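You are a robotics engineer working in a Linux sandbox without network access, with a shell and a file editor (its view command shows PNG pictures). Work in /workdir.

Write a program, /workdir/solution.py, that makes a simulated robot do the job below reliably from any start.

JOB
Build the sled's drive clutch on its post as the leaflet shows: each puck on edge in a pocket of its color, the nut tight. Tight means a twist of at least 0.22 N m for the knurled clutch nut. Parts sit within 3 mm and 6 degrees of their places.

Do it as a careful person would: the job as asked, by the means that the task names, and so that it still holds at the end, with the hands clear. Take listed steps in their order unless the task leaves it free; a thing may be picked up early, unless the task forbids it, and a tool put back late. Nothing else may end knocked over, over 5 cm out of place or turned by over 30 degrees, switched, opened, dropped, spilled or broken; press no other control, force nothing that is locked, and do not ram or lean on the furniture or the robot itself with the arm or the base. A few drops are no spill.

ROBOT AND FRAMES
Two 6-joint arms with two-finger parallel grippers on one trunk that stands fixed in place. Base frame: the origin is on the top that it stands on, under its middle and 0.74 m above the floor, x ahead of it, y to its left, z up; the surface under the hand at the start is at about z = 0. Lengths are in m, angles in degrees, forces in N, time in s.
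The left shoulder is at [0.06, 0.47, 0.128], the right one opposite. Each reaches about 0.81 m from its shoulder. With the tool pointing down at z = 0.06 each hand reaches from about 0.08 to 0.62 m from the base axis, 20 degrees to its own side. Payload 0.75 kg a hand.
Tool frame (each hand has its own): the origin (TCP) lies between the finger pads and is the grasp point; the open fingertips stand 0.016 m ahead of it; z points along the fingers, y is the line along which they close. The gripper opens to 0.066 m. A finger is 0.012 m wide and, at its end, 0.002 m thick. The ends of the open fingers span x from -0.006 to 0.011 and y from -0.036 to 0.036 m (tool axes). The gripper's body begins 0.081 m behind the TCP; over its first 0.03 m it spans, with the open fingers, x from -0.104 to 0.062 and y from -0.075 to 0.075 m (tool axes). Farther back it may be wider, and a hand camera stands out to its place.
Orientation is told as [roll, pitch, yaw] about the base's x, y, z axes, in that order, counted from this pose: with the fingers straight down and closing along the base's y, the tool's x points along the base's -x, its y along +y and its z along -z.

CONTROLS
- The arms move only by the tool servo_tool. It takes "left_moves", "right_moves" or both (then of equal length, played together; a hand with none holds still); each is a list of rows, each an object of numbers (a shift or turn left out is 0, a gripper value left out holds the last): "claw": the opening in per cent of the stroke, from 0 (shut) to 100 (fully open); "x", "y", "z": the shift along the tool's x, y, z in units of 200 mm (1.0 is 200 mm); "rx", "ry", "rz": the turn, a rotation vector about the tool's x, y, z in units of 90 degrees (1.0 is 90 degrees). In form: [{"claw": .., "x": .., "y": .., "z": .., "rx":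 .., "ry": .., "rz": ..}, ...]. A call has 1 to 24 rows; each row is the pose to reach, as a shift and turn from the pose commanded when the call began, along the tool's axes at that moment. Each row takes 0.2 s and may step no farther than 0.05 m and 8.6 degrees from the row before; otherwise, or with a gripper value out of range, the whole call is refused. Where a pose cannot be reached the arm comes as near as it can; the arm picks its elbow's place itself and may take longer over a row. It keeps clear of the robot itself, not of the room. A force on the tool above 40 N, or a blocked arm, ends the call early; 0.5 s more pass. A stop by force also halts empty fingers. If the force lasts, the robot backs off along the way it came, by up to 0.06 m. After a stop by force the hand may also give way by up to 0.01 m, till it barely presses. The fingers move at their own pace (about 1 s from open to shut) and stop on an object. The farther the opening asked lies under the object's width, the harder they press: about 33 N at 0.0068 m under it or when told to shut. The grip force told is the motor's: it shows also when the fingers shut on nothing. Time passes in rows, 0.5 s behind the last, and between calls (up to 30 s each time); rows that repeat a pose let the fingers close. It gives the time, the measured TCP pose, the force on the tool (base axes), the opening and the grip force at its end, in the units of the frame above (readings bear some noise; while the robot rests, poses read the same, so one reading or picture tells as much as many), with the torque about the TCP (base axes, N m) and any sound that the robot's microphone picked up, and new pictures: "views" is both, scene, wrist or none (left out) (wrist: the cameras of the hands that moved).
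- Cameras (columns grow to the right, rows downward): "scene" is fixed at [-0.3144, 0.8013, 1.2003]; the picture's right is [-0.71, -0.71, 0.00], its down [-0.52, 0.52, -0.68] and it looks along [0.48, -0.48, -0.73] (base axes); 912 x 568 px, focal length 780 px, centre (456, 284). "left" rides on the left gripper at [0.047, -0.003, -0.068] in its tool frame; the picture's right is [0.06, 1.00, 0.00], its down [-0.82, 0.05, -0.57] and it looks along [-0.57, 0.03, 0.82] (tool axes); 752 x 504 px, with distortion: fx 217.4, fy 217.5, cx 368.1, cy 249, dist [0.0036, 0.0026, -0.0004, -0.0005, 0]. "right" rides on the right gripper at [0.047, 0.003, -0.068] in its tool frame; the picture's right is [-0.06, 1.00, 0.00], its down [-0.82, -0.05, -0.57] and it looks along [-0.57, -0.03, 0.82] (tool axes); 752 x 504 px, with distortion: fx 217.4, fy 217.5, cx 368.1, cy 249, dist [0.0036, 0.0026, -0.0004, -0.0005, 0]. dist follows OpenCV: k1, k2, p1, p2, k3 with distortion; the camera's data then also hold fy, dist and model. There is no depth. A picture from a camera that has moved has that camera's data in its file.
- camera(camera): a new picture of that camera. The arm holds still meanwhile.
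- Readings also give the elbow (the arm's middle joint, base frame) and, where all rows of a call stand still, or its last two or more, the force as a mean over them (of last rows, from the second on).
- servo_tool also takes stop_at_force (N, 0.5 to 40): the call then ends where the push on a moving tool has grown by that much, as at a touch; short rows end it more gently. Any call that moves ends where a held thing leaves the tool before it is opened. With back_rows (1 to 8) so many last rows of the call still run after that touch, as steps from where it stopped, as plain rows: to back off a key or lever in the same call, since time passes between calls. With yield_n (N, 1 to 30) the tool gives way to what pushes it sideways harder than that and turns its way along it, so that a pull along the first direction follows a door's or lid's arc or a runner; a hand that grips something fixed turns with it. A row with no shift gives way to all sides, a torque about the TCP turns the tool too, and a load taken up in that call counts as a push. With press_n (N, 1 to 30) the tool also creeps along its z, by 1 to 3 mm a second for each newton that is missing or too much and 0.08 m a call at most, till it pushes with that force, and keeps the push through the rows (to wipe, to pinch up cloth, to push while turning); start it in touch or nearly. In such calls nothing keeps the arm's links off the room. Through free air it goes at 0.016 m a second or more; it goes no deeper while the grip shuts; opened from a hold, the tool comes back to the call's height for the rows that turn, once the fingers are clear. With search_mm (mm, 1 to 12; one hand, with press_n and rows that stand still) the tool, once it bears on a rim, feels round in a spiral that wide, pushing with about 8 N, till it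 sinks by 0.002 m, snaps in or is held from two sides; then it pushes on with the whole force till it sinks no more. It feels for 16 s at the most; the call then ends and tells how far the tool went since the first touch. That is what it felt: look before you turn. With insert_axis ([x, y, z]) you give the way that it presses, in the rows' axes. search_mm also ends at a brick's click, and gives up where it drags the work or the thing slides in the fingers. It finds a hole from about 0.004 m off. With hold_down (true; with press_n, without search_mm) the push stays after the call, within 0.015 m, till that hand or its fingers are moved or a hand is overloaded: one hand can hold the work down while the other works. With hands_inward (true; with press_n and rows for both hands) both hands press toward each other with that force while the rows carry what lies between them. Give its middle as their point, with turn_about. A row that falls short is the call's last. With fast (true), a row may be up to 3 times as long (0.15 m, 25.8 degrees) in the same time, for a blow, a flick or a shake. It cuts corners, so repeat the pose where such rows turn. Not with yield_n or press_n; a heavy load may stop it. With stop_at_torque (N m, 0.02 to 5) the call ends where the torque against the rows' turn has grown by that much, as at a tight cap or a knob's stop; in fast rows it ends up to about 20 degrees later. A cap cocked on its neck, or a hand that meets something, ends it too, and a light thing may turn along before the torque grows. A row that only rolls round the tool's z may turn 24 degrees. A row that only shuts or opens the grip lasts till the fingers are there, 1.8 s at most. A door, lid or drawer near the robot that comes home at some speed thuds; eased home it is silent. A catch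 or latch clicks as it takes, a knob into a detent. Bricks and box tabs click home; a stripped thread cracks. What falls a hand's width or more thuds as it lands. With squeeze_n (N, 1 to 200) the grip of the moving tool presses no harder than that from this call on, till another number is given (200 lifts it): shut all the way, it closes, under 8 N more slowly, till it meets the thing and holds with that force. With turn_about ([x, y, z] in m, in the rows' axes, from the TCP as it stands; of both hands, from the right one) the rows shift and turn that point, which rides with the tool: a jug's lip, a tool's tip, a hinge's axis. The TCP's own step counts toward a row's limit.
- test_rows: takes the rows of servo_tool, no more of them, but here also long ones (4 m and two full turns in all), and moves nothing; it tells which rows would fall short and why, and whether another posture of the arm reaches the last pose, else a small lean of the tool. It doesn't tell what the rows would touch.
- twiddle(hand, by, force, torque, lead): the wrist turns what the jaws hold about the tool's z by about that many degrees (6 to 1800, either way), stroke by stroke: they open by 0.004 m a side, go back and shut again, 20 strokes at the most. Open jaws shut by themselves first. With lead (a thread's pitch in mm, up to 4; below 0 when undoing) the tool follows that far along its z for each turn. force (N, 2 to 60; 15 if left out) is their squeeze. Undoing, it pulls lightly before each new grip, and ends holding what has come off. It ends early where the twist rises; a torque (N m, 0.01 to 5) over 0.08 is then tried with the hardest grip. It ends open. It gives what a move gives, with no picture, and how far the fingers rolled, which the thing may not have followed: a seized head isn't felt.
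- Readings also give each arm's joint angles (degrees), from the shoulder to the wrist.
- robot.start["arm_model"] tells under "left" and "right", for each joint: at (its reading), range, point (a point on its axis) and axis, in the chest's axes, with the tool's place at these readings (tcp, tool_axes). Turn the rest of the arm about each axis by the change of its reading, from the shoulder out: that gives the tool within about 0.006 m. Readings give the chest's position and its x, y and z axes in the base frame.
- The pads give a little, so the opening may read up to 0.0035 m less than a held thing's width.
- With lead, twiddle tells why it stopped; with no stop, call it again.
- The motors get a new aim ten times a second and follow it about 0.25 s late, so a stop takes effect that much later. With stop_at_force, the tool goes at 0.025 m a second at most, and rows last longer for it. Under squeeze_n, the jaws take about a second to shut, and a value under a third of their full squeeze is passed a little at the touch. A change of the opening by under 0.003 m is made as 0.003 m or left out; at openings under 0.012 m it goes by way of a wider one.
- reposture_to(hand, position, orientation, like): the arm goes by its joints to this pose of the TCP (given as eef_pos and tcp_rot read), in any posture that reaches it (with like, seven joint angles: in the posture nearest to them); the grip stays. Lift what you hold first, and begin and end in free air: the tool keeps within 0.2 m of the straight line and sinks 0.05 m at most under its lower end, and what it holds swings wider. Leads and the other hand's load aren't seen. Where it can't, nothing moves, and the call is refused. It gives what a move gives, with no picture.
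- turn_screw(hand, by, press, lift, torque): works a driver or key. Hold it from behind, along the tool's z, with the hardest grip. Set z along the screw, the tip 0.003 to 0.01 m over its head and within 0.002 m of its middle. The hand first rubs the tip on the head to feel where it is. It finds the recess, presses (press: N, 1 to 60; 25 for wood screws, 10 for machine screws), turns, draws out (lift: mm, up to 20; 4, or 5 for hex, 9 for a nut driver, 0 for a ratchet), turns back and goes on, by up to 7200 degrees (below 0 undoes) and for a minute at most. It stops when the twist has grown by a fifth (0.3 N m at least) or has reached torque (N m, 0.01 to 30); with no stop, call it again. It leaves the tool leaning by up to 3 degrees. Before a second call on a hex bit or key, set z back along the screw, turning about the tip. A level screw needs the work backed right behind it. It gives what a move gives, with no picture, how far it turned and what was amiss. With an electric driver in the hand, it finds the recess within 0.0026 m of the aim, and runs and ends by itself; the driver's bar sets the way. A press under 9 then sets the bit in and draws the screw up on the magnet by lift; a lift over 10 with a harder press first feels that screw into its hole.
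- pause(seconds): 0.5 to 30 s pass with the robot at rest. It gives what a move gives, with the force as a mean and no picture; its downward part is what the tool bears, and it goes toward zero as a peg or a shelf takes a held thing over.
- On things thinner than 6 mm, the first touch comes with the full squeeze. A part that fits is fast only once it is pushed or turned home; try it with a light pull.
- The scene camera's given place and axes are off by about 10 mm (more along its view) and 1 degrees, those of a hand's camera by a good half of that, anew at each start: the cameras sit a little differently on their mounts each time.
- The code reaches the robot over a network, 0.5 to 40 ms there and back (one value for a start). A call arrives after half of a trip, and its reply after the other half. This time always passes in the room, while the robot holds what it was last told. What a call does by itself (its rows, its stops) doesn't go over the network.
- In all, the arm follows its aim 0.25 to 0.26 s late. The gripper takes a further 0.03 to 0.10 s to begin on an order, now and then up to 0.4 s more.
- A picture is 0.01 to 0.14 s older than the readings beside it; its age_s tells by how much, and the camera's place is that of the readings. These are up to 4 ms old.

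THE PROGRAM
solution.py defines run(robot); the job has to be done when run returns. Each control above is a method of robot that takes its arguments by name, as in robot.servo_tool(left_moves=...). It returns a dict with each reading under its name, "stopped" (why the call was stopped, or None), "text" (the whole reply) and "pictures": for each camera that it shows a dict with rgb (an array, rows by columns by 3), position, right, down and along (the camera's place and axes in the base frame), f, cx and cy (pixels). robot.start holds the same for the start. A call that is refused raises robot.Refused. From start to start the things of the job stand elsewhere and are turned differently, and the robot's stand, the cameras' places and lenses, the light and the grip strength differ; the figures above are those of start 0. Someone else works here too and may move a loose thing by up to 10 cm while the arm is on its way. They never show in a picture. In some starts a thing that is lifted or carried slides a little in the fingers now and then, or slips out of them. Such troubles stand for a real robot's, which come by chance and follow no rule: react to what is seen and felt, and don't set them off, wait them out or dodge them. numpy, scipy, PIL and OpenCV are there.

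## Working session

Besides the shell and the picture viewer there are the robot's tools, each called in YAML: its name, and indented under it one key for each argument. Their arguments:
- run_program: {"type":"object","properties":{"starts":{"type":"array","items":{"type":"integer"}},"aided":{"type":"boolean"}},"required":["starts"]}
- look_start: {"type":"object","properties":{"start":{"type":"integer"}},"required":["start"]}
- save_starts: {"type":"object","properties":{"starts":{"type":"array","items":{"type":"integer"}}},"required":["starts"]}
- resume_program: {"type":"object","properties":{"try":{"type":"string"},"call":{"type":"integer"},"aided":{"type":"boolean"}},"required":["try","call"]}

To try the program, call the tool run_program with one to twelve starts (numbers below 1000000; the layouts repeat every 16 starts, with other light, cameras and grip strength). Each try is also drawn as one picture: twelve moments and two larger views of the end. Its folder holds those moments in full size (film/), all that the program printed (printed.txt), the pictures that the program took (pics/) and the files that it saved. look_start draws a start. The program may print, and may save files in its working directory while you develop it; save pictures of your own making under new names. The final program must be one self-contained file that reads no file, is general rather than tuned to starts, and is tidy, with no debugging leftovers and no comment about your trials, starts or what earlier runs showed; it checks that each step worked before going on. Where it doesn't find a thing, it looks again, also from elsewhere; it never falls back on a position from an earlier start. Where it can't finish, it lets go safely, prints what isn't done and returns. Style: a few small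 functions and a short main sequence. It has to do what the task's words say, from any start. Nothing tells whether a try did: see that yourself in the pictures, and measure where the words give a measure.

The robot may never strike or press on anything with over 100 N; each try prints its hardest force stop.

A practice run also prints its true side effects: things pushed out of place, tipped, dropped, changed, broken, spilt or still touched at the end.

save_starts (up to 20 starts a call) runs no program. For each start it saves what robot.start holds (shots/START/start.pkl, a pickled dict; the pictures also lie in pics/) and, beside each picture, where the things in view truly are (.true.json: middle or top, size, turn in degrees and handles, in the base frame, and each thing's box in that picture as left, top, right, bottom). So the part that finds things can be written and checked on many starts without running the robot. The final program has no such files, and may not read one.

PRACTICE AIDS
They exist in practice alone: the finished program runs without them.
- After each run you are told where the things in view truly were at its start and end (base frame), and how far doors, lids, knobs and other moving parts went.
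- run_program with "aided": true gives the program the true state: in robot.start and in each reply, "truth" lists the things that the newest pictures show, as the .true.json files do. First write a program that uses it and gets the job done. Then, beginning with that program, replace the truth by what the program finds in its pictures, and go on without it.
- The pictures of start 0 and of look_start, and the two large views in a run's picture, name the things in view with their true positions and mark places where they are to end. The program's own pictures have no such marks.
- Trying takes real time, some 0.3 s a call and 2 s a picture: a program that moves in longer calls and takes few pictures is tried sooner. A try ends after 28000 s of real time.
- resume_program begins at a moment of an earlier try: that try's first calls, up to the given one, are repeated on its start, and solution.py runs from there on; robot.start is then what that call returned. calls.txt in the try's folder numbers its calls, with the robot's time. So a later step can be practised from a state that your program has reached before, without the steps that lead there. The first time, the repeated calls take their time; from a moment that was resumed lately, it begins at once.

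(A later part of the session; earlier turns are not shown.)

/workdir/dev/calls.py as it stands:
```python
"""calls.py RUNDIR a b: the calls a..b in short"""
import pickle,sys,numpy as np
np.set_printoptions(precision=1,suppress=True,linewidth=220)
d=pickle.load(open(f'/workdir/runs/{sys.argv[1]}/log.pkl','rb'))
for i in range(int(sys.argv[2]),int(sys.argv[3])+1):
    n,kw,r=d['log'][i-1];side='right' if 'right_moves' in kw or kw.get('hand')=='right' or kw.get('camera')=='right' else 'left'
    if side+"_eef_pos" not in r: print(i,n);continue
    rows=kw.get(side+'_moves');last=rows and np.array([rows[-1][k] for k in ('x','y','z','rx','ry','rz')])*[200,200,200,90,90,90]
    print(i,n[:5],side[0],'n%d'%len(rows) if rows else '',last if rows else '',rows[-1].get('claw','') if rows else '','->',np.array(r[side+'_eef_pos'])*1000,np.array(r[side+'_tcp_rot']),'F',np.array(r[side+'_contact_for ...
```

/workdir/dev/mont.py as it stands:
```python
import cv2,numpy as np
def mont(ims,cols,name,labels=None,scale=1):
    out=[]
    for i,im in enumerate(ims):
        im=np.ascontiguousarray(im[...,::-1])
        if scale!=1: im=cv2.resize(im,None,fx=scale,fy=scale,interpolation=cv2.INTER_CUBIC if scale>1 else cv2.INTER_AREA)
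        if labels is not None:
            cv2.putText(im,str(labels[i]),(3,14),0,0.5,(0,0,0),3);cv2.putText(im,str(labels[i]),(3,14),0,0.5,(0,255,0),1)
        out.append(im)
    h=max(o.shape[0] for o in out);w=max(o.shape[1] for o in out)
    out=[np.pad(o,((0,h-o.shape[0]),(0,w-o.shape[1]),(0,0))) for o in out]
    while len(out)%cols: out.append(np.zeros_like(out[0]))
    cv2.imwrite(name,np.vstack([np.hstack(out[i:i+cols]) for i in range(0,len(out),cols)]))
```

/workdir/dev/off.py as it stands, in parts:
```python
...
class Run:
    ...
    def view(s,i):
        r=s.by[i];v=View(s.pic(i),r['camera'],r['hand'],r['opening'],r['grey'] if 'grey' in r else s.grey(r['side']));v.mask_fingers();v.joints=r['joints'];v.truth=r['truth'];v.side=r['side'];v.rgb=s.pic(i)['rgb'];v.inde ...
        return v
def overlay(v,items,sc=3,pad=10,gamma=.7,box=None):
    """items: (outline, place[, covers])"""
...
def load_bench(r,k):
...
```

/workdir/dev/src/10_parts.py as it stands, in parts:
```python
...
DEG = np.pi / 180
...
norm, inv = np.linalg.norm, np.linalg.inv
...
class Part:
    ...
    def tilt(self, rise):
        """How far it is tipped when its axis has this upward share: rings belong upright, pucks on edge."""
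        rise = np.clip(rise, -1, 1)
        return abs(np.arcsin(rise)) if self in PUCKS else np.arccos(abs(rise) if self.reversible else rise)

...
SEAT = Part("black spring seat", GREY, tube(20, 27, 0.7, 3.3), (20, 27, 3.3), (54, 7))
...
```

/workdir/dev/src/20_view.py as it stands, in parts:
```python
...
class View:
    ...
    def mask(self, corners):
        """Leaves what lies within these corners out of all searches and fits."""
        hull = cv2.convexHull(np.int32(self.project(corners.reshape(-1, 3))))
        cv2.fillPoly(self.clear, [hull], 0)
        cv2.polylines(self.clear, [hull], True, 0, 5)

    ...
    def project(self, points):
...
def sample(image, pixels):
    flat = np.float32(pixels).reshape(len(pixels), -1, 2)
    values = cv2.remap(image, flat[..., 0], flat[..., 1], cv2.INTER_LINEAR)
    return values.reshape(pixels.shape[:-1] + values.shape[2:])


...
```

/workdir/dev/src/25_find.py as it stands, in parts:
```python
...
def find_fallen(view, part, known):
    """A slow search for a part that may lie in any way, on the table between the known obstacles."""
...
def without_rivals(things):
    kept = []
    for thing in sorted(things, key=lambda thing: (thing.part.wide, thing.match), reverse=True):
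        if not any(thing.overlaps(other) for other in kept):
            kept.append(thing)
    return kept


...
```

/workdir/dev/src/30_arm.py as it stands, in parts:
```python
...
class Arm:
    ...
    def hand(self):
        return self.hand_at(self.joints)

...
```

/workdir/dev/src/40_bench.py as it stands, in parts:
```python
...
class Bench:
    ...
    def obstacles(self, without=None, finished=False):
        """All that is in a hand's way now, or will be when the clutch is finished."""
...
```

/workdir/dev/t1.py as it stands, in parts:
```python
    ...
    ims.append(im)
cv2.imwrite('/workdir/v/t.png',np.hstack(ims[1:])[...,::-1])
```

run_program:
  starts: [3000,3001,3002,3003,3004,3005,3006,3007,3008,3009,3010,3011]
  aided: true

```text
start 3000: the program ran to its end; ended at 1803 s after 824 calls; force stops 0; side effects: none; picture: runs/044_start3000/film.png
truly, at the start (base frame, m): bronze bushing middle [0.201, 0.129, 0.011], turned 5.0 degrees; white thrust washer middle [0.514, 0.055, 0.016], turned -86.0 degrees; sliding sheave middle [0.357, 0.458, 0.026], turned 4.0 degrees; black spring seat middle [0.515, -0.03, 0.016], turned -90.0 degrees; black spring seat middle [0.515, -0.105, 0.016], turned -90.0 degrees; yellow clutch spring middle [0.24, 0.247, 0.012], turned -73.0 degrees; red clutch puck middle [0.305, 0.045, 0.019], turned -180.0 degrees; blue clutch puck middle [0.305, -0.051, 0.019], turned -180.0 degrees; red clutch puck middle [0.305, -0.003, 0.019], turned -180.0 degrees; blue clutch puck middle [0.305, -0.147, 0.019], turned -180.0 degrees; red clutch puck middle [0.305, -0.099, 0.019], turned -180.0 degrees; blue clutch puck middle [0.305, -0.195, 0.019], turned -180.0 degrees; stepped steel collar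 middle [0.42, 0.037, 0.009], turned -2.0 degrees; clutch cover middle [0.537, 0.566, 0.008], turned 97.0 degrees; steel clutch washer middle [0.515, -0.175, 0.016], turned -90.0 degrees; knurled clutch nut middle [0.137, 0.07, 0.008], turned -105.0 degrees
truly, at the end (base frame, m): bronze bushing middle [0.35, 0.18, 0.047], turned 25.0 degrees; sliding sheave middle [0.35, 0.18, 0.088], turned -55.0 degrees; clutch cover middle [0.35, 0.18, 0.124], turned 15.0 degrees; steel clutch washer middle [0.35, 0.179, 0.134], turned -168.0 degrees; knurled clutch nut middle [0.35, 0.18, 0.144], turned -138.0 degrees; wheel middle [0.35, -0.68, 0.17], turned -90.0 degrees; axle spacer middle [0.35, -0.68, 0.137], turned -90.0 degrees; wheel middle [0.35, -0.68, 0.104], turned -90.0 degrees; cracked wheel middle [0.45, -0.42, 0.022], turned -90.0 degrees; axle spacer middle [0.35, -0.68, 0.071], turned -90.0 degrees; wheel middle [0.35, -0.68, 0.038], turned -90.0 degrees
Mishap: the blue puck doesn't show in the fingers
Mishap: the blue puck doesn't show in the fingers
The clutch is built and its nut is tight.
cpu 79 calls 824 time 1803 checkpoint [16]

start 3001: the program ran to its end; ended at 1913 s after 855 calls; force stops 0; side effects: none; picture: runs/044_start3001/film.png
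truly, at the start (base frame, m): bronze bushing middle [0.151, 0.024, 0.011], turned 161.0 degrees; white thrust washer middle [0.415, -0.055, 0.016], turned -90.0 degrees; sliding sheave middle [0.096, 0.246, 0.026], turned -4.0 degrees; black spring seat middle [0.416, -0.123, 0.016], turned -89.0 degrees; black spring seat middle [0.415, -0.205, 0.016], turned -90.0 degrees; yellow clutch spring middle [0.143, 0.113, 0.012], turned 101.0 degrees; red clutch puck middle [0.205, -0.055, 0.019], turned -180.0 degrees; blue clutch puck middle [0.205, -0.151, 0.019], turned -180.0 degrees; red clutch puck middle [0.205, -0.103, 0.019], turned -180.0 degrees; blue clutch puck middle [0.205, -0.247, 0.019], turned -180.0 degrees; red clutch puck middle [0.205, -0.199, 0.019], turned -180.0 degrees; blue clutch puck middle [0.205, -0.295, 0.019], turned -180.0 degrees; stepped steel collar middle [0.505, -0.194, 0.009], turned -74.0 degrees; clutch cover middle [0.346, 0.467, 0.008], turned 169.0 degrees; steel clutch washer middle [0.415, -0.275, 0.016], turned -90.0 degrees; knurled clutch nut middle [0.276, -0.361, 0.008], turned 104.0 degrees
truly, at the end (base frame, m): sliding sheave middle [0.249, 0.08, 0.088], turned 0.0 degrees; clutch cover middle [0.25, 0.08, 0.124], turned 102.0 degrees; steel clutch washer middle [0.25, 0.08, 0.134], turned 153.0 degrees; knurled clutch nut middle [0.25, 0.08, 0.144], turned 66.0 degrees; cracked wheel middle [0.35, -0.52, 0.022], turned -90.0 degrees; wheel middle [0.25, -0.78, 0.17], turned -90.0 degrees; axle spacer middle [0.25, -0.78, 0.137], turned -90.0 degrees; wheel middle [0.25, -0.78, 0.104], turned -90.0 degrees; axle leaflet middle [0.564, -0.61, 0.133], turned -90.0 degrees; axle spacer middle [0.25, -0.78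, 0.071], turned -90.0 degrees; clutch leaflet middle [0.562, 0.183, 0.133], turned -91.0 degrees; wheel middle [0.25, -0.78, 0.038], turned -90.0 degrees
Mishap: the right arm was stopped in row 15 (right hand): the held thing left the tool
Mishap: the clutch cover isn't where it was
Mishap: the right arm was stopped in row 6 (right hand): the held thing left the tool
The clutch is built and its nut is tight.
cpu 91 calls 855 time 1913 checkpoint [16]

start 3002: the program ran to its end; ended at 1747 s after 806 calls; force stops 0; side effects: none; picture: runs/044_start3002/film.png
truly, at the start (base frame, m): bronze bushing middle [0.198, 0.333, 0.011], turned -23.0 degrees; white thrust washer middle [0.465, 0.045, 0.016], turned -90.0 degrees; sliding sheave middle [0.305, 0.494, 0.026], turned -166.0 degrees; black spring seat middle [0.465, -0.03, 0.016], turned -90.0 degrees; black spring seat middle [0.465, -0.105, 0.016], turned -90.0 degrees; yellow clutch spring middle [0.267, 0.343, 0.012], turned -87.0 degrees; red clutch puck middle [0.255, 0.045, 0.019], turned -180.0 degrees; blue clutch puck middle [0.255, -0.051, 0.019], turned -180.0 degrees; red clutch puck middle [0.255, -0.003, 0.019], turned -180.0 degrees; blue clutch puck middle [0.255, -0.147, 0.019], turned -180.0 degrees; red clutch puck middle [0.255, -0.099, 0.019], turned -180.0 degrees; blue clutch puck middle [0.255, -0.195, 0.019], turned -180.0 degrees; stepped steel collar middle [0.164, 0.236, 0.009], turned -19.0 degrees; clutch cover middle [0.535, 0.545, 0.008], turned -180.0 degrees; steel clutch washer middle [0.465, -0.175, 0.016], turned -90.0 degrees; knurled clutch nut middle [0.439, 0.327, 0.008], turned 165.0 degrees
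truly, at the end (base frame, m): sliding sheave middle [0.3, 0.18, 0.088], turned 129.0 degrees; clutch cover middle [0.301, 0.179, 0.124], turned 106.0 degrees; steel clutch washer middle [0.3, 0.18, 0.134], turned -54.0 degrees; knurled clutch nut middle [0.3, 0.18, 0.144], turned 21.0 degrees; wheel middle [0.3, -0.68, 0.17], turned -90.0 degrees; cracked wheel middle [0.4, -0.42, 0.022], turned -90.0 degrees; wheel middle [0.3, -0.68, 0.104], turned -90.0 degrees; wheel middle [0.3, -0.68, 0.038], turned -90.0 degrees; axle leaflet middle [0.614, -0.51, 0.133], turned -90.0 degrees
Mishap: the white thrust washer isn't where it was
Mishap: the white thrust washer isn't between the fingers
Mishap: the white thrust washer isn't between the fingers
The clutch is built and its nut is tight.
cpu 88 calls 806 time 1747 checkpoint [16]

start 3003: the program ran to its end; ended at 1866 s after 811 calls; force stops 0; side effects: none; picture: runs/044_start3003/film.png
truly, at the start (base frame, m): bronze bushing middle [0.314, 0.055, 0.011], turned 85.0 degrees; white thrust washer middle [0.415, -0.005, 0.016], turned -90.0 degrees; sliding sheave middle [0.198, 0.291, 0.026], turned 1.0 degrees; black spring seat middle [0.419, -0.071, 0.016], turned -87.0 degrees; black spring seat middle [0.415, -0.155, 0.016], turned -90.0 degrees; yellow clutch spring middle [0.392, 0.163, 0.012], turned -136.0 degrees; red clutch puck middle [0.205, -0.005, 0.019], turned -180.0 degrees; blue clutch puck middle [0.205, -0.101, 0.019], turned -180.0 degrees; red clutch puck middle [0.205, -0.053, 0.019], turned -180.0 degrees; blue clutch puck middle [0.205, -0.197, 0.019], turned -180.0 degrees; red clutch puck middle [0.205, -0.149, 0.019], turned -180.0 degrees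; blue clutch puck middle [0.205, -0.245, 0.019], turned -180.0 degrees; stepped steel collar middle [0.132, 0.052, 0.009], turned -121.0 degrees; clutch cover middle [0.373, 0.503, 0.008], turned 116.0 degrees; steel clutch washer middle [0.415, -0.225, 0.016], turned -90.0 degrees; knurled clutch nut middle [0.317, -0.25, 0.008], turned 126.0 degrees
truly, at the end (base frame, m): sliding sheave middle [0.25, 0.13, 0.088], turned -22.0 degrees; clutch cover middle [0.25, 0.129, 0.124], turned 32.0 degrees; steel clutch washer middle [0.25, 0.129, 0.134], turned -154.0 degrees; knurled clutch nut middle [0.25, 0.13, 0.144], turned 54.0 degrees; cracked wheel middle [0.35, -0.47, 0.022], turned -90.0 degrees; wheel middle [0.25, -0.73, 0.17], turned -90.0 degrees; axle spacer middle [0.25, -0.73, 0.137], turned -90.0 degrees; wheel middle [0.25, -0.73, 0.104], turned -90.0 degrees; axle spacer middle [0.25, -0.73, 0.071], turned -90.0 degrees; axle leaflet middle [0.564, -0.56, 0.133], turned -90.0 degrees; wheel middle [0.25, -0.73, 0.038], turned -90.0 degrees
The clutch is built and its nut is tight.
cpu 92 calls 811 time 1866 checkpoint [16]

start 3004: the program ran to its end; ended at 2079 s after 904 calls; force stops 0; side effects: none; picture: runs/044_start3004/film.png
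truly, at the start (base frame, m): bronze bushing middle [0.398, 0.18, 0.011], turned 49.0 degrees; white thrust washer middle [0.515, -0.055, 0.016], turned -90.0 degrees; sliding sheave middle [0.243, 0.301, 0.026], turned -69.0 degrees; black spring seat middle [0.515, -0.13, 0.016], turned -90.0 degrees; black spring seat middle [0.515, -0.205, 0.016], turned -90.0 degrees; yellow clutch spring middle [0.5, 0.143, 0.012], turned -11.0 degrees; red clutch puck middle [0.305, -0.055, 0.019], turned -180.0 degrees; blue clutch puck middle [0.305, -0.151, 0.019], turned -180.0 degrees; red clutch puck middle [0.305, -0.103, 0.019], turned -180.0 degrees; blue clutch puck middle [0.305, -0.247, 0.019], turned -180.0 degrees; red clutch puck middle [0.305, -0.199, 0.019], turned -180.0 degrees; blue clutch puck middle [0.305, -0.295, 0.019], turned -180.0 degrees; stepped steel collar middle [0.678, -0.33, 0.009], turned -5.0 degrees; clutch cover middle [0.584, 0.466, 0.008], turned -146.0 degrees; steel clutch washer middle [0.515, -0.275, 0.016], turned -90.0 degrees; knurled clutch nut middle [0.445, -0.035, 0.008], turned -87.0 degrees
truly, at the end (base frame, m): sliding sheave middle [0.35, 0.079, 0.088], turned -92.0 degrees; blue clutch puck middle [0.372, 0.039, 0.094], turned 119.0 degrees; clutch cover middle [0.351, 0.08, 0.124], turned 148.0 degrees; steel clutch washer middle [0.351, 0.08, 0.134], turned -164.0 degrees; knurled clutch nut middle [0.35, 0.08, 0.144], turned 80.0 degrees; cracked wheel middle [0.45, -0.52, 0.022], turned -90.0 degrees; wheel middle [0.35, -0.78, 0.17], turned -90.0 degrees; axle spacer middle [0.35, -0.78, 0.137], turned -90.0 degrees; wheel middle [0.35, -0.78, 0.104], turned -90.0 degrees
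The clutch is built and its nut is tight.
cpu 89 calls 904 time 2079 checkpoint [16]

start 3005: the program ran to its end; ended at 2095 s after 948 calls; force stops 0; side effects: none; picture: runs/044_start3005/film.png
truly, at the start (base frame, m): bronze bushing middle [0.126, 0.075, 0.011], turned -78.0 degrees; white thrust washer middle [0.464, -0.104, 0.016], turned -92.0 degrees; sliding sheave middle [0.133, 0.273, 0.026], turned 66.0 degrees; black spring seat middle [0.465, -0.18, 0.016], turned -90.0 degrees; black spring seat middle [0.465, -0.255, 0.016], turned -90.0 degrees; yellow clutch spring middle [0.404, -0.018, 0.012], turned 116.0 degrees; red clutch puck middle [0.255, -0.105, 0.019], turned -180.0 degrees; blue clutch puck middle [0.255, -0.201, 0.019], turned -180.0 degrees; red clutch puck middle [0.255, -0.153, 0.019], turned -180.0 degrees; blue clutch puck middle [0.255, -0.297, 0.019], turned -180.0 degrees; red clutch puck middle [0.255, -0.249, 0.019], turned -180.0 degrees; blue clutch puck middle [0.255, -0.345, 0.019], turned -180.0 degrees; stepped steel collar middle [0.326, -0.418, 0.009], turned -18.0 degrees; clutch cover middle [0.434, 0.327, 0.008], turned -15.0 degrees; steel clutch washer middle [0.465, -0.325, 0.016], turned -90.0 degrees; knurled clutch nut middle [0.383, -0.219, 0.008], turned -126.0 degrees
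truly, at the end (base frame, m): sliding sheave middle [0.3, 0.03, 0.088], turned 55.0 degrees; red clutch puck middle [0.297, -0.015, 0.094], turned 77.0 degrees; clutch cover middle [0.3, 0.031, 0.124], turned -74.0 degrees; steel clutch washer middle [0.3, 0.03, 0.134], turned 123.0 degrees; knurled clutch nut middle [0.3, 0.03, 0.144], turned 133.0 degrees; cracked wheel middle [0.4, -0.57, 0.022], turned -90.0 degrees; wheel middle [0.3, -0.83, 0.17], turned -90.0 degrees; axle spacer middle [0.3, -0.83, 0.137], turned -90.0 degrees
Mishap: the bronze bushing isn't where it was
The clutch is built and its nut is tight.
cpu 94 calls 948 time 2095 checkpoint [16]

start 3006: the program ran to its end; ended at 2313 s after 1014 calls; force stops 0; side effects: none; picture: runs/044_start3006/film.png
truly, at the start (base frame, m): bronze bushing middle [0.201, 0.181, 0.011], turned -133.0 degrees; white thrust washer middle [0.514, 0.053, 0.016], turned -88.0 degrees; sliding sheave middle [0.29, 0.498, 0.026], turned 34.0 degrees; black spring seat middle [0.51, -0.028, 0.016], turned -93.0 degrees; black spring seat middle [0.515, -0.105, 0.016], turned -90.0 degrees; yellow clutch spring middle [0.37, 0.287, 0.012], turned -159.0 degrees; red clutch puck middle [0.305, 0.045, 0.019], turned -180.0 degrees; blue clutch puck middle [0.305, -0.051, 0.019], turned -180.0 degrees; red clutch puck middle [0.305, -0.003, 0.019], turned -180.0 degrees; blue clutch puck middle [0.305, -0.147, 0.019], turned -180.0 degrees; red clutch puck middle [0.305, -0.099, 0.019], turned -180.0 degrees; blue clutch puck middle [0.305, -0.195, 0.019], turned -180.0 degrees; stepped steel collar middle [0.487, 0.284, 0.009], turned 116.0 degrees; clutch cover middle [0.532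, 0.471, 0.008], turned -176.0 degrees; steel clutch washer middle [0.515, -0.175, 0.016], turned -90.0 degrees; knurled clutch nut middle [0.276, 0.111, 0.008], turned -95.0 degrees
truly, at the end (base frame, m): sliding sheave middle [0.35, 0.18, 0.088], turned -53.0 degrees; clutch cover middle [0.35, 0.179, 0.124], turned 96.0 degrees; steel clutch washer middle [0.35, 0.18, 0.134], turned 100.0 degrees; knurled clutch nut middle [0.35, 0.18, 0.144], turned 162.0 degrees; wheel middle [0.35, -0.68, 0.17], turned -90.0 degrees; cracked wheel middle [0.45, -0.42, 0.022], turned -90.0 degrees; wheel middle [0.35, -0.68, 0.104], turned -90.0 degrees; wheel middle [0.35, -0.68, 0.038], turned -90.0 degrees
Mishap: the left arm was stopped in row 5 (left hand): the held thing left the tool
Mishap: the bronze bushing isn't where it was
Mishap: the white thrust washer has caught on the post
The clutch is built and its nut is tight.
cpu 185 calls 1014 time 2313 checkpoint [16]

start 3007: the program ran to its end; ended at 1626 s after 731 calls; force stops 0; side effects: none; picture: runs/044_start3007/film.png
truly, at the start (base frame, m): bronze bushing middle [0.402, 0.093, 0.011], turned -67.0 degrees; white thrust washer middle [0.515, 0.045, 0.016], turned -90.0 degrees; sliding sheave middle [0.256, 0.43, 0.026], turned -85.0 degrees; black spring seat middle [0.515, -0.03, 0.016], turned -90.0 degrees; black spring seat middle [0.515, -0.105, 0.016], turned -90.0 degrees; yellow clutch spring middle [0.511, 0.16, 0.012], turned 26.0 degrees; red clutch puck middle [0.305, 0.045, 0.019], turned -180.0 degrees; blue clutch puck middle [0.305, -0.051, 0.019], turned -180.0 degrees; red clutch puck middle [0.305, -0.003, 0.019], turned -180.0 degrees;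 blue clutch puck middle [0.305, -0.147, 0.019], turned -180.0 degrees; red clutch puck middle [0.305, -0.099, 0.019], turned -180.0 degrees; blue clutch puck middle [0.305, -0.195, 0.019], turned -180.0 degrees; stepped steel collar middle [0.391, -0.005, 0.009], turned 54.0 degrees; clutch cover middle [0.595, 0.542, 0.008], turned -148.0 degrees; steel clutch washer middle [0.515, -0.175, 0.016], turned -90.0 degrees; knurled clutch nut middle [0.223, -0.013, 0.008], turned -136.0 degrees
truly, at the end (base frame, m): bronze bushing middle [0.35, 0.18, 0.047], turned -57.0 degrees; sliding sheave middle [0.351, 0.18, 0.088], turned -131.0 degrees; clutch cover middle [0.351, 0.179, 0.124], turned 146.0 degrees; steel clutch washer middle [0.35, 0.181, 0.134], turned 152.0 degrees; knurled clutch nut middle [0.35, 0.18, 0.144], turned -156.0 degrees; wheel middle [0.35, -0.68, 0.17], turned -90.0 degrees; wheel middle [0.35, -0.68, 0.104], turned -90.0 degrees; cracked wheel middle [0.45, -0.42, 0.022], turned -90.0 degrees; wheel middle [0.35, -0.68, 0.038], turned -90.0 degrees
The clutch is built and its nut is tight.
cpu 77 calls 731 time 1626 checkpoint [16]

start 3008: the program ran to its end; ended at 1902 s after 552 calls; force stops 1, the hardest at 54 N; side effects: none; picture: runs/044_start3008/film.png
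truly, at the start (base frame, m): bronze bushing middle [0.447, 0.05, 0.011], turned -55.0 degrees; white thrust washer middle [0.515, 0.045, 0.016], turned -90.0 degrees; sliding sheave middle [0.239, 0.357, 0.026], turned 67.0 degrees; black spring seat middle [0.515, -0.03, 0.016], turned -90.0 degrees; black spring seat middle [0.515, -0.105, 0.016], turned -90.0 degrees; yellow clutch spring middle [0.482, 0.141, 0.012], turned -32.0 degrees; red clutch puck middle [0.305, 0.045, 0.019], turned -180.0 degrees; blue clutch puck middle [0.305, -0.051, 0.019], turned -180.0 degrees; red clutch puck middle [0.305, -0.003, 0.019], turned -180.0 degrees; blue clutch puck middle [0.305, -0.147, 0.019], turned -180.0 degrees; red clutch puck middle [0.305, -0.099, 0.019], turned -180.0 degrees; blue clutch puck middle [0.305, -0.195, 0.019], turned -180.0 degrees; stepped steel collar middle [0.477, -0.285, 0.009], turned 59.0 degrees; clutch cover middle [0.521, 0.541, 0.008], turned 95.0 degrees; steel clutch washer middle [0.515, -0.175, 0.016], turned -90.0 degrees; knurled clutch nut middle [0.194, -0.069, 0.008], turned -102.0 degrees
truly, at the end (base frame, m): sliding sheave middle [0.35, 0.179, 0.088], turned 55.0 degrees; black spring seat middle [0.351, 0.18, 0.082], turned 17.0 degrees; black spring seat middle [0.219, -0.073, 0.012], turned -119.0 degrees; yellow clutch spring middle [0.351, 0.179, 0.096], turned 100.0 degrees; red clutch puck middle [0.396, 0.302, 0.014], turned -87.0 degrees; blue clutch puck middle [0.305, -0.051, 0.019], turned -180.0 degrees; red clutch puck middle [0.305, -0.003, 0.019], turned -180.0 degrees; blue clutch puck middle [0.305, -0.147, 0.019], turned -180.0 degrees; red clutch puck middle [0.305, -0.099, 0.019], turned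 -180.0 degrees; blue clutch puck middle [0.305, -0.195, 0.019], turned -180.0 degrees; stepped steel collar middle [0.477, -0.285, 0.009], turned 59.0 degrees; clutch cover middle [0.521, 0.541, 0.008], turned 95.0 degrees; steel clutch washer middle [0.515, -0.175, 0.016], turned -90.0 degrees; knurled clutch nut middle [0.194, -0.069, 0.008], turned -102.0 degrees; wheel middle [0.35, -0.68, 0.17], turned -90.0 degrees; wheel middle [0.35, -0.68, 0.104], turned -90.0 degrees
Mishap: the left arm was stopped in row 5 (left hand): the held thing left the tool
Mishap: the left arm was stopped in row 7 (left hand): the held thing left the tool
Mishap: the left arm was stopped in row 24 (left hand): the held thing left the tool
Mishap: the right arm was stopped in row 5 (right hand): the force on the tool passed its limit at 54 N (the readings are from after the stop)
Mishap: the black spring seat has no room around it
Mishap: the black spring seat has no room around it
Mishap: the black spring seat can't be found
Stopped, because the black spring seat can't be found. Not done: black spring seat, red puck, blue puck, red puck, blue puck, red puck, blue puck, stepped collar, clutch cover, steel washer, clutch nut, tightening the nut.
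cpu 722 calls 552 time 1902 checkpoint [5]

start 3009: the program ran to its end; ended at 1892 s after 850 calls; force stops 0; side effects: none; picture: runs/044_start3009/film.png
truly, at the start (base frame, m): bronze bushing middle [0.141, 0.101, 0.011], turned -106.0 degrees; white thrust washer middle [0.465, -0.055, 0.016], turned -90.0 degrees; sliding sheave middle [0.205, 0.331, 0.026], turned 66.0 degrees; black spring seat middle [0.465, -0.13, 0.016], turned -90.0 degrees; black spring seat middle [0.463, -0.206, 0.016], turned -93.0 degrees; yellow clutch spring middle [0.378, 0.195, 0.012], turned 58.0 degrees; red clutch puck middle [0.255, -0.055, 0.019], turned -180.0 degrees; blue clutch puck middle [0.255, -0.151, 0.019], turned -180.0 degrees; red clutch puck middle [0.255, -0.103, 0.019], turned -180.0 degrees; blue clutch puck middle [0.255, -0.247, 0.019], turned -180.0 degrees; red clutch puck middle [0.255, -0.199, 0.019], turned -180.0 degrees; blue clutch puck middle [0.255, -0.295, 0.019], turned -180.0 degrees; stepped steel collar middle [0.159, -0.233, 0.009], turned 9.0 degrees; clutch cover middle [0.553, 0.423, 0.008], turned 63.0 degrees; steel clutch washer middle [0.466, -0.28, 0.016], turned -90.0 degrees; knurled clutch nut middle [0.326, -0.017, 0.008], turned 42.0 degrees
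truly, at the end (base frame, m): sliding sheave middle [0.3, 0.08, 0.088], turned 40.0 degrees; clutch cover middle [0.301, 0.079, 0.124], turned -4.0 degrees; steel clutch washer middle [0.3, 0.08, 0.134], turned 137.0 degrees; knurled clutch nut middle [0.3, 0.08, 0.144], turned 15.0 degrees; cracked wheel middle [0.4, -0.52, 0.022], turned -90.0 degrees; wheel middle [0.3, -0.78, 0.17], turned -90.0 degrees; axle spacer middle [0.3, -0.78, 0.137], turned -90.0 degrees; wheel middle [0.3, -0.78, 0.104], turned -90.0 degrees; axle spacer middle [0.3, -0.78, 0.071], turned -90.0 degrees; wheel middle [0.3, -0.78, 0.038], turned -90.0 degrees
Mishap: the left arm was stopped in row 6 (left hand): the held thing left the tool
The clutch is built and its nut is tight.
cpu 94 calls 850 time 1892 checkpoint [16]

start 3010: the program ran to its end; ended at 1646 s after 742 calls; force stops 0; side effects: none; picture: runs/044_start3010/film.png
truly, at the start (base frame, m): bronze bushing middle [0.15, 0.157, 0.011], turned -39.0 degrees; white thrust washer middle [0.465, -0.005, 0.016], turned -90.0 degrees; sliding sheave middle [0.327, 0.397, 0.026], turned -27.0 degrees; black spring seat middle [0.465, -0.08, 0.016], turned -90.0 degrees; black spring seat middle [0.465, -0.155, 0.016], turned -90.0 degrees; yellow clutch spring middle [0.173, 0.045, 0.012], turned 29.0 degrees; red clutch puck middle [0.255, -0.005, 0.019], turned -180.0 degrees; blue clutch puck middle [0.255, -0.101, 0.019], turned -180.0 degrees; red clutch puck middle [0.255, -0.053, 0.019], turned -180.0 degrees; blue clutch puck middle [0.255, -0.197, 0.019], turned -180.0 degrees; red clutch puck middle [0.255, -0.149, 0.019], turned -180.0 degrees; blue clutch puck middle [0.255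, -0.245, 0.019], turned -180.0 degrees; stepped steel collar middle [0.381, -0.052, 0.009], turned -8.0 degrees; clutch cover middle [0.531, 0.518, 0.008], turned 83.0 degrees; steel clutch washer middle [0.464, -0.236, 0.016], turned -92.0 degrees; knurled clutch nut middle [0.165, -0.07, 0.008], turned -51.0 degrees
truly, at the end (base frame, m): bronze bushing middle [0.299, 0.13, 0.047], turned -22.0 degrees; sliding sheave middle [0.3, 0.13, 0.088], turned -81.0 degrees; clutch cover middle [0.3, 0.129, 0.124], turned 9.0 degrees; steel clutch washer middle [0.3, 0.129, 0.134], turned 126.0 degrees; knurled clutch nut middle [0.3, 0.13, 0.144], turned -72.0 degrees; cracked wheel middle [0.4, -0.47, 0.022], turned -90.0 degrees; wheel middle [0.3, -0.73, 0.17], turned -90.0 degrees; wheel middle [0.3, -0.73, 0.104], turned -90.0 degrees; wheel middle [0.3, -0.73, 0.038], turned -90.0 degrees; axle leaflet middle [0.614, -0.56, 0.133], turned -90.0 degrees
Mishap: the left arm was stopped in row 7 (left hand): the held thing left the tool
The clutch is built and its nut is tight.
cpu 83 calls 742 time 1646 checkpoint [16]

start 3011: the program ran to its end; ended at 2000 s after 915 calls; force stops 0; side effects: none; picture: runs/044_start3011/film.png
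truly, at the start (base frame, m): bronze bushing middle [0.242, 0.234, 0.011], turned 4.0 degrees; white thrust washer middle [0.515, 0.045, 0.016], turned -90.0 degrees; sliding sheave middle [0.286, 0.399, 0.026], turned -128.0 degrees; black spring seat middle [0.515, -0.03, 0.016], turned -90.0 degrees; black spring seat middle [0.515, -0.105, 0.016], turned -90.0 degrees; yellow clutch spring middle [0.477, 0.192, 0.012], turned 85.0 degrees; red clutch puck middle [0.305, 0.045, 0.019], turned -180.0 degrees; blue clutch puck middle [0.305, -0.051, 0.019], turned -180.0 degrees; red clutch puck middle [0.305, -0.003, 0.019], turned -180.0 degrees; blue clutch puck middle [0.305, -0.147, 0.019], turned -180.0 degrees; red clutch puck middle [0.305, -0.099, 0.019], turned -180.0 degrees; blue clutch puck middle [0.305, -0.195, 0.019], turned -180.0 degrees; stepped steel collar middle [0.456, -0.275, 0.009], turned 68.0 degrees; clutch cover middle [0.602, 0.528, 0.008], turned 118.0 degrees; steel clutch washer middle [0.515, -0.175, 0.016], turned -90.0 degrees; knurled clutch nut middle [0.294, -0.286, 0.008], turned 61.0 degrees
truly, at the end (base frame, m): bronze bushing middle [0.349, 0.18, 0.047], turned 7.0 degrees; sliding sheave middle [0.35, 0.18, 0.088], turned 177.0 degrees; clutch cover middle [0.35, 0.179, 0.124], turned 30.0 degrees; steel clutch washer middle [0.35, 0.18, 0.134], turned 17.0 degrees; knurled clutch nut middle [0.35, 0.18, 0.144], turned -80.0 degrees; wheel middle [0.35, -0.68, 0.17], turned -90.0 degrees; wheel middle [0.35, -0.68, 0.104], turned -90.0 degrees; cracked wheel middle [0.45, -0.42, 0.022], turned -90.0 degrees; axle spacer middle [0.35, -0.68, 0.071], turned -90.0 degrees; wheel middle [0.35, -0.68, 0.038], turned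 -90.0 degrees
Mishap: the left arm was stopped in row 13 (left hand): the held thing left the tool
Mishap: the left arm was stopped in row 5 (left hand): the held thing left the tool
The clutch is built and its nut is tight.
cpu 89 calls 915 time 2000 checkpoint [16]
```

```bash
cd /workdir/runs; sed -n '/===== 5/,$p' 044_start3008/dev.txt | grep -v "caught" | cut -c1-190; grep -n MISHAP 044_start3008/dev.txt | cut -c1-120
```

```text
  checkpoint ===== 5 call 239 t 544
  seen #46 black spring seat [ 515.6 -107.6   19.1] tilt 0 m0.70 TRUE [ 515 -105] z14 tilt0
  gripped right [ 0.6  0.  -4.1] open 52.3 tipz 15.2 lean 10 F32
  aside right [120.    5.    0.9] got [119.9   6.8   3.3] [0.5 3.8 0.4]
  seen #47 black spring seat [121.1  11.    0.9] tilt 1 m0.64 TRUE [120  11] z0 tilt0
  gripped left [-0.7  0.   0.9] open 52.0 tipz 1.8 lean 0 F33
   !! 277 servo_tool stopped in row 24 (left hand): the held thing left the tool; the commanded pose is now the measured one ['heard: thud, thud']
  MISHAP 277 the left arm was stopped in row 24 (left hand): the held thing left the tool
  stack #48 [350.1 182.9   0.2] tilt [-0.2  0. ] yaw 25.1 m0.63
  seated #48 black spring seat [ 1.3  0.7 -2.3] a7 m0.48 TRUE [351 180] z80 tilt0
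  stack #49 [349.9 183.    0.1] tilt [-0.1 -0. ] yaw 25.1 m0.59
  seated #49 black spring seat [-0.4  1.  -0.1] a2 m0.48 TRUE [351 180] z80 tilt0
  stack #50 [350.  182.7  -0.1] tilt [-0.4  0.2] yaw 25.3 m0.60
  seated #50 black spring seat [-1.1 -1.4 -3.8] a6 m0.49 TRUE [351 180] z80 tilt0
  new [356.8 177.4  84.5] now 0.70 before 0.76
  new [348.5 184.2 119.8] now 0.33 before 0.44
  found #80 black spring seat [ 386.8 -654.8   26.7] tilt 59 m0.51 TRUE [219 -73] z-3 tilt158
   !! 375 servo_tool stopped in row 5 (right hand): the force on the tool passed its limit at 54 N (the readings are from after the []
  MISHAP 375 the right arm was stopped in row 5 (right hand): the force on the tool passed its limit at 54 N (the readings are from after the stop)
  MISHAP 379 the black spring seat has no room around it
  found #84 black spring seat [ 385.7 -654.4   27.5] tilt 59 m0.51 TRUE [219 -73] z-3 tilt158
  MISHAP 392 the black spring seat has no room around it
  MISHAP 473 the black spring seat can't be found
  new [357.  177.8  83.6] now 0.84 before 0.79
39:  MISHAP 123 the left arm was stopped in row 5 (left hand): the held thing left the tool
46:  MISHAP 136 the left arm was stopped in row 7 (left hand): the held thing left the tool
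100:  MISHAP 277 the left arm was stopped in row 24 (left hand): the held thing left the tool
119:  MISHAP 375 the right arm was stopped in row 5 (right hand): the force on the tool passed its limit at 54 N (the re
120:  MISHAP 379 the black spring seat has no room around it
122:  MISHAP 392 the black spring seat has no room around it
131:  MISHAP 473 the black spring seat can't be found
```

```bash
cd /workdir/runs && for s in 3000 3002; do echo "== $s"; grep -n -B4 -A3 -E "MISHAP.*(between|caught|show)" 044_start$s/dev.txt | cut -c1-170; done
```

```text
== 3000
179-  aside right [120.    5.   16.1] got [121.5   8.3   9.5] [1.2 0.6 0. ]
180-  seen #77 blue puck [129.6   1.4  15.5] tilt 91 m0.66 TRUE [130   4] z14 tilt90
181-  gripped left [ 0.3  0.  -0.1] open 15.0 tipz 15.4 lean 0 F28
182-  held #78 shift [ 0.9  0.1 -0.4] turn [ 0.  -0.1  0.2] m0.22 open 15.0
183:  MISHAP 466 the blue puck doesn't show in the fingers
184-  held #79 shift [-0.9  0.   2.4] turn [-0.3 -0.3  0.4] m0.35 open 15.0
185-  aside left [225.  140.   16.1] got [227.  137.2  16. ] [-0.6  1.7  0.3]
186-  seen #80 blue puck [229.8 136.2  15.2] tilt 88 m0.61 TRUE [228 140] z14 tilt90
187-  gripped left [1.5 0.  1.2] open 15.0 tipz 16.6 lean 10 F28
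188-  held #81 shift [-1.   0.6  4.3] turn [ 0.  -0.2  0.4] m0.26 open 15.0
189:  MISHAP 494 the blue puck doesn't show in the fingers
190-  held #82 shift [-0.4  0.2  1.9] turn [-0.6  0.   0.1] m0.34 open 15.0
191-  aside left [225.  140.   17.4] got [226.2 136.6  17.5] [ 0.5  1.2 -0.6]
192-  seen #83 blue puck [223.  137.9  15.5] tilt 89 m0.54 TRUE [221 142] z14 tilt90
== 3002
26-  seen #23 white thrust washer [99.4 27.8 -4.7] tilt 0 m0.09 TRUE [176 -67] z0 tilt0
27-  MISHAP 86 the white thrust washer isn't where it was
28-  found #24 white thrust washer [179.  -67.2   8.3] tilt 1 m0.70 TRUE [176 -67] z0 tilt0
29-  seen #25 white thrust washer [179.7 -69.9   0.5] tilt 0 m0.67 TRUE [176 -67] z0 tilt0
30:  MISHAP 103 the white thrust washer isn't between the fingers
31-  found #26 white thrust washer [180.2 -68.7   5.5] tilt 0 m0.92 TRUE [178 -67] z0 tilt0
32-  seen #27 white thrust washer [182.4 -69.5   0.3] tilt 0 m0.63 TRUE [178 -67] z0 tilt0
33:  MISHAP 122 the white thrust washer isn't between the fingers
34-  found #28 white thrust washer [180.2 -68.5   6.3] tilt 0 m0.93 TRUE [178 -67] z0 tilt0
35-  seen #29 white thrust washer [178.9 -68.6   0.8] tilt 0 m0.83 TRUE [178 -67] z0 tilt0
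36-  gripped right [-0.5 -0.   0.7] open 42.8 tipz 1.4 lean 0 F32
```

```bash
cd /workdir/dev && cat > t3.py <<'EOF'
from off import *
r=Run('/workdir/runs/044_start3008')
p=np.array([.219,-.073,.012]);ims=[]
for i in range(48,84):
    if i not in r.by: continue
    v=r.view(i);u=v.project(p[None])[0];d=norm(p-v.eye)
    ok=0<u[0]<752 and 0<u[1]<504 and (p-v.eye)@v.camera[:3,2]>0 and sample(v.clear,u[None])[0]>.5
    print(i,v.side,(v.hand[:3,3]*1000).round(),u.round(),round(d,2),ok)
    if ok and d<.42:
        im=overlay(v,[],sc=4,box=[max(0,u[0]-50),max(0,u[1]-40),u[0]+50,u[1]+40]).copy();cv2.putText(im,str(i),(5,20),0,.7,(255,255,0),2);ims.append(im)
v=r.view(80);im=v.rgb.copy();ims.append(cv2.resize(im,(600,400)))
mont(ims,4,'/workdir/v/t.png')
EOF
python t3.py; python calls.py ../runs/044_start3008 370 379
```

```text
48 left [350. 184. 171.] [130. 207.] 0.38 True
49 left [351. 183. 173.] [ -55. -103.] 0.36 False
50 left [347. 184. 173.] [266. 301.] 0.4 True
51 left [284. 125. 199.] [114. -24.] 0.33 False
52 left [266. 100. 201.] [173.  30.] 0.31 True
53 left [351. 182. 173.] [130. 202.] 0.38 True
54 left [353. 183. 199.] [ 625. -724.] 0.37 False
55 left [349. 181. 200.] [491. 276.] 0.41 False
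56 left [351. 183. 200.] [150. 197.] 0.4 True
57 left [378.  98. 200.] [-280. -727.] 0.32 False
58 left [269. 300. 200.] [-131.  -24.] 0.45 False
59 left [129. 100. 198.] [232. 204.] 0.34 False
60 left [379. 300. 202.] [-609. -728.] 0.46 False
61 right [264. -98. 204.] [392.  66.] 0.28 True
62 left [131. 298. 200.] [ 71. 192.] 0.47 True
63 right [ 379. -102.  197.] [ 428. -586.] 0.27 False
64 left [ 39. 169. 198.] [204. 256.] 0.42 False
65 right [129. -97. 198.] [390. 216.] 0.31 True
66 left [509. 102. 197.] [-609. -728.] 0.37 False
67 left [509. 302. 198.] [-609. -728.] 0.49 False
68 right [503. -94. 201.] [1037. -722.] 0.32 False
69 right [  38. -169.  199.] [434. 263.] 0.37 True
70 left [267. 550. 202.] [-514.  -57.] 0.67 False
71 right [ 269. -300.  202.] [617.  39.] 0.35 True
72 left [377. 550. 199.] [-609. -728.] 0.68 False
73 right [ 377. -299.  201.] [1098. -659.] 0.35 False
74 left [130. 551. 200.] [-188.  172.] 0.69 False
75 right [ 132. -297.  201.] [535. 204.] 0.38 True
76 left [506. 553. 201.] [-609. -728.] 0.7 False
77 right [ 508. -300.  195.] [1337. -721.] 0.39 False
78 right [ 270. -499.  200.] [912.  -3.] 0.5 False
79 right [ 376. -499.  200.] [1337. -721.] 0.5 False
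80 right [ 133. -500.  201.] [706. 194.] 0.53 True
81 right [ 308. -645.  200.] [1335. -155.] 0.63 False
82 right [ 265. -500.  199.] [908.   4.] 0.5 False
83 right [ 378. -502.  199.] [1337. -721.] 0.5 False
370 servo r n12 [-105.3    3.2   14.6   -0.5  -12.7    0.2] 100.0 -> [ 376.6 -495.3  218.4] [  3.2 -20.7  -3.9] F [-1.2  0.6 -2.1] o66.0  
371 camera
372 servo r n18 [224.4 -10.1 -86.5   1.2  19.8  -0.8] 100.0 -> [ 139.4 -494.3  219.6] [ 1.6 -1.7 -2.5] F [ 1.5 -0.2  1.2] o66.0  
373 camera
374 servo r n24 [-225.1 -122.6    5.1    7.9    5.2 -108.5] 100.0 -> [ 351.4 -622.6  216.5] [ -1.8   6.6 106. ] F [-3.7  2.6 -3. ] o66.0  
375 servo r n18 [ 19.7 -15.4 121.6   3.2   2.1 -20.9] 100.0 -> [ 367.6 -635.2  218. ] [ -2.4   5.8 118. ] F [ 1.6 -0.7  0.8] o66.0  STOP
376 repos l    -> [254.7 416.4 295. ] [-1.7 -1.3 -2.3] F [-1.6  0.9 -1. ] o65.5  
377 repos r    -> [ 367.4 -635.2  217.8] [ -2.3   5.8 118.1] F [ 0.6  2.9 -0.8] o65.8  
378 servo r n6 [ 0. -0.  0.  0.  0.  0.] 100.0 -> [ 367.3 -635.2  217.9] [ -2.3   5.8 118.1] F [ 0.5  1.6 -1.5] o65.8  
379 servo r n4 [-0.2  0.3  0.1 -0.1 -0.  -0.1]  -> [ 367.1 -635.4  217.9] [ -2.3   5.8 118.1] F [3.1 0.4 1.5] o65.8  
```

View /workdir/v/t.png

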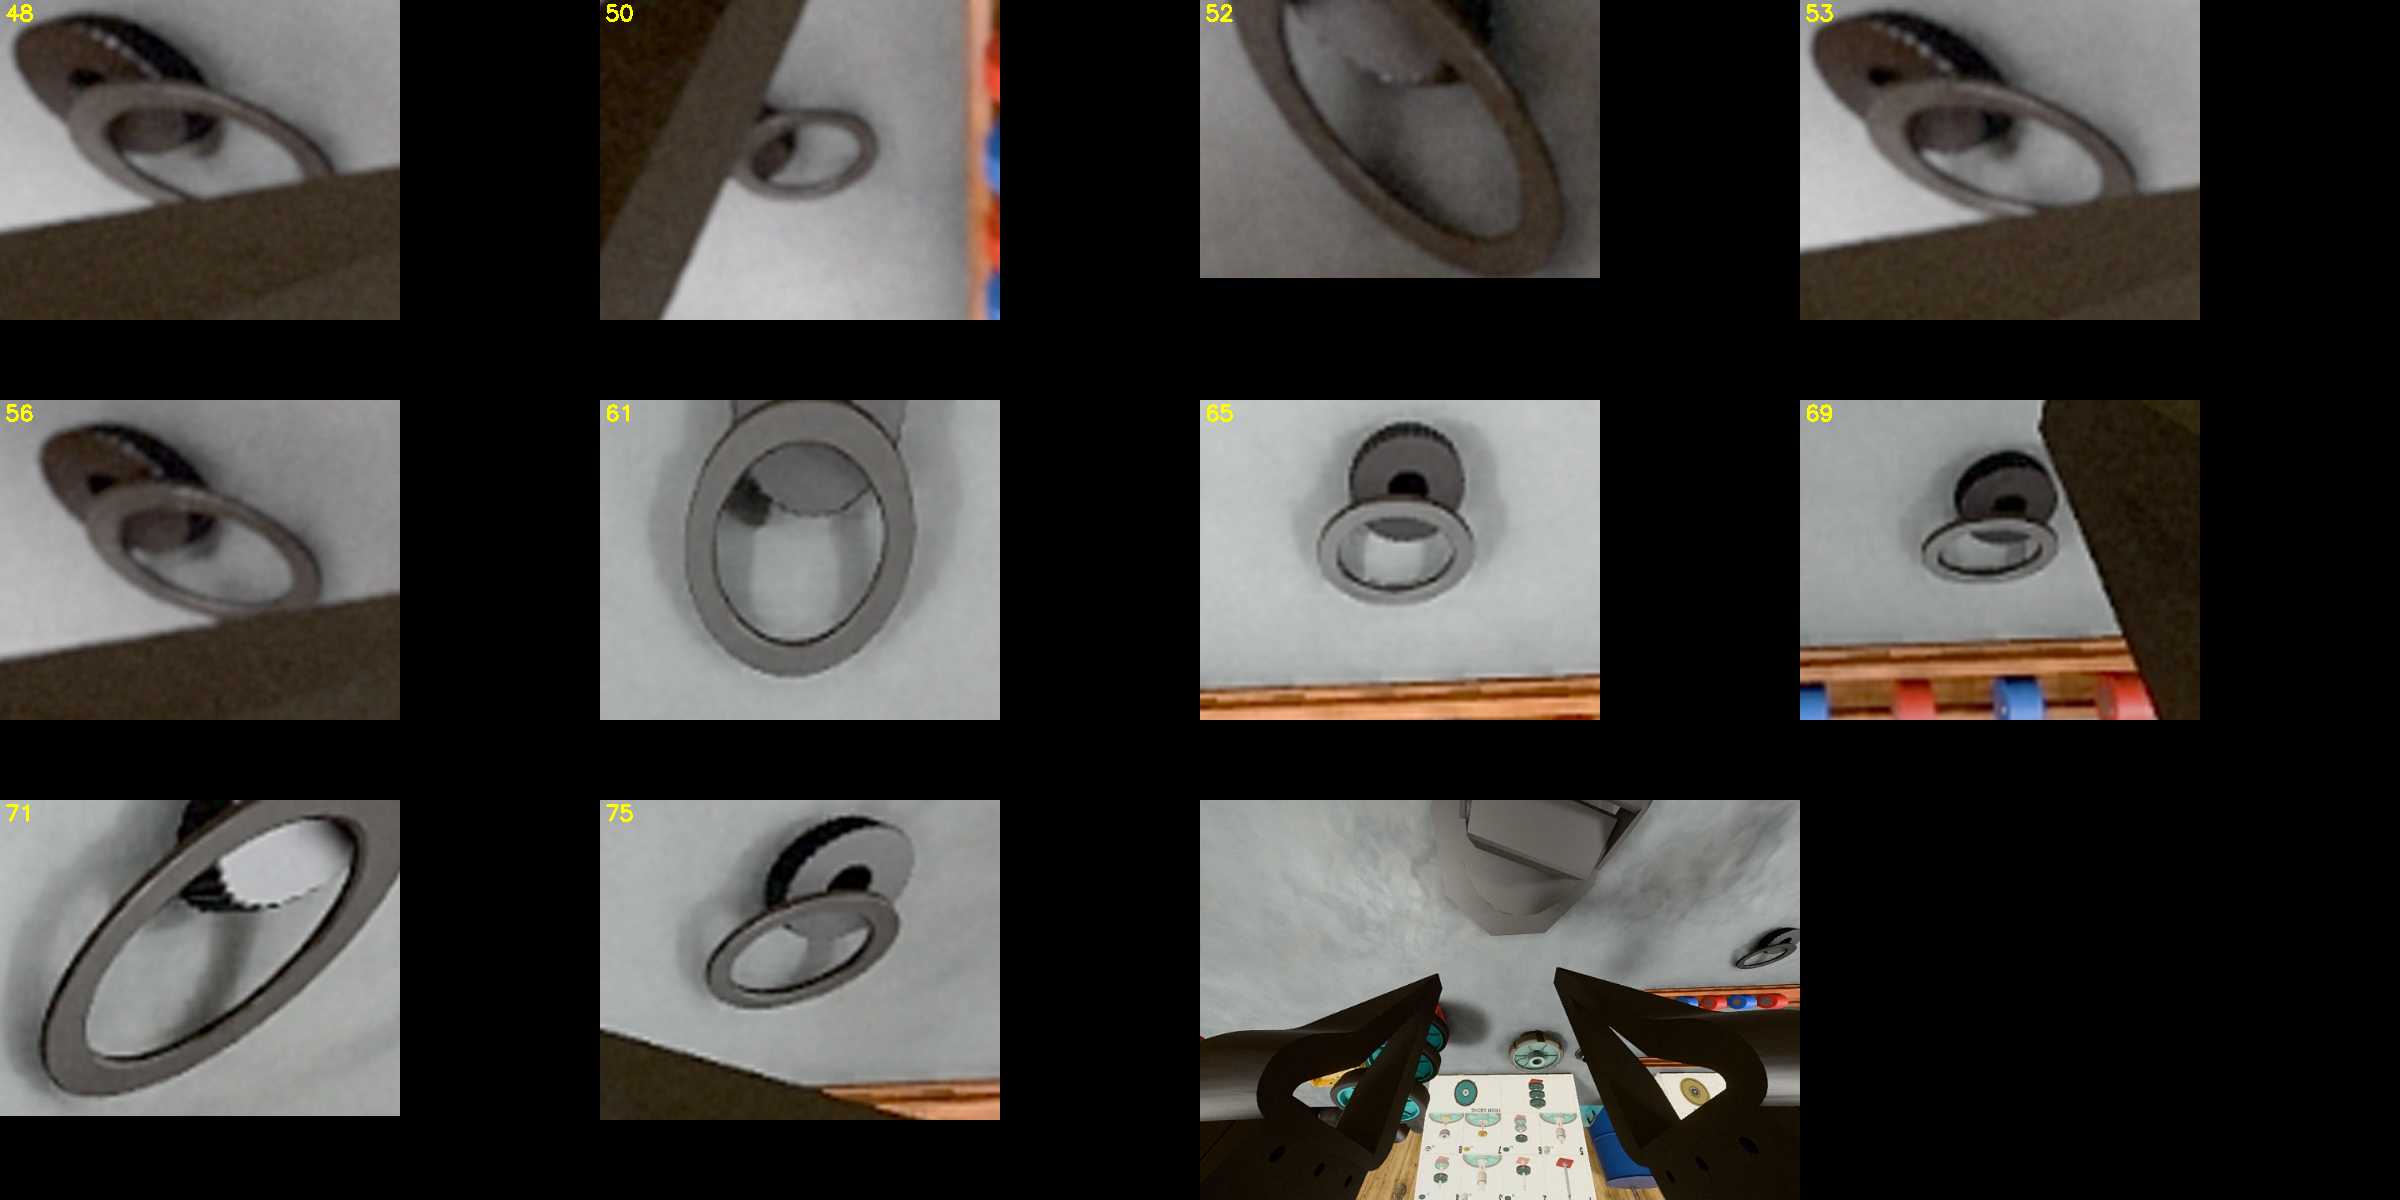

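```bash
cd /workdir/dev && cat > ff1.py <<'EOF'
from off import *
import time
r=Run('/workdir/runs/044_start3008');b=load_bench(r,5)
seat=[t for t in b.things if t.part is SEAT][0];b.things.remove(seat)
b.fixtures=np.vstack([b.fixtures,(0.3,-5.6,5,.24)])
mode=sys.argv[1]
for i in [52]+list(range(57,81)):
    v=r.view(i);t0=time.time()
    if mode=='mask':
        for t in b.things+b.clutch: v.mask(t.rims)
        known=b.obstacles()
    else:
        for t in [b.post]+b.clutch: v.mask(t.rims)
        known=b.fixtures
    F=find_fallen(v,SEAT,known)
    F=without_rivals(F)
    print(mode,i,round(time.time()-t0),[((t.middle*1000).round().astype(int).tolist(),round(SEAT.tilt(t.place[2,2])/DEG),round(t.match,2),min((round(norm(o.spot-t.spot)*1000),o.part.name[-6:]) for o in b.things)) for t in F],flush=True)
EOF
(python ff1.py mask > /tmp/a0 & python ff1.py open > /tmp/a1; wait); grep -v "\[\]" /tmp/a0 /tmp/a1 -h; awk '{s+=$3} END {print s}' /tmp/a0 /tmp/a1
```

```text
mask 52 7 [([219, -70, 15], 21, 0.6, (29, 'ch nut'))]
mask 61 8 [([216, -74, 15], 21, 0.72, (26, 'ch nut'))]
mask 65 5 [([213, -76, 16], 21, 0.71, (23, 'ch nut'))]
mask 71 5 [([216, -91, 27], 65, 0.52, (32, 'ch nut'))]
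mask 75 3 [([215, -77, 13], 22, 0.72, (25, 'ch nut'))]
open 52 8 [([219, -70, 14], 21, 0.59, (29, 'ch nut'))]
open 61 9 [([216, -74, 15], 22, 0.68, (26, 'ch nut'))]
open 65 7 [([214, -76, 16], 24, 0.67, (24, 'ch nut'))]
open 69 8 [([211, -80, 14], 25, 0.59, (22, 'ch nut'))]
open 71 7 [([213, -96, 30], 44, 0.51, (33, 'ch nut')), ([474, -287, -2], 0, 0.48, (2, 'collar'))]
open 73 9 [([477, -287, -3], 0, 0.49, (2, 'collar'))]
open 75 3 [([216, -76, 12], 23, 0.65, (26, 'ch nut'))]
253
```

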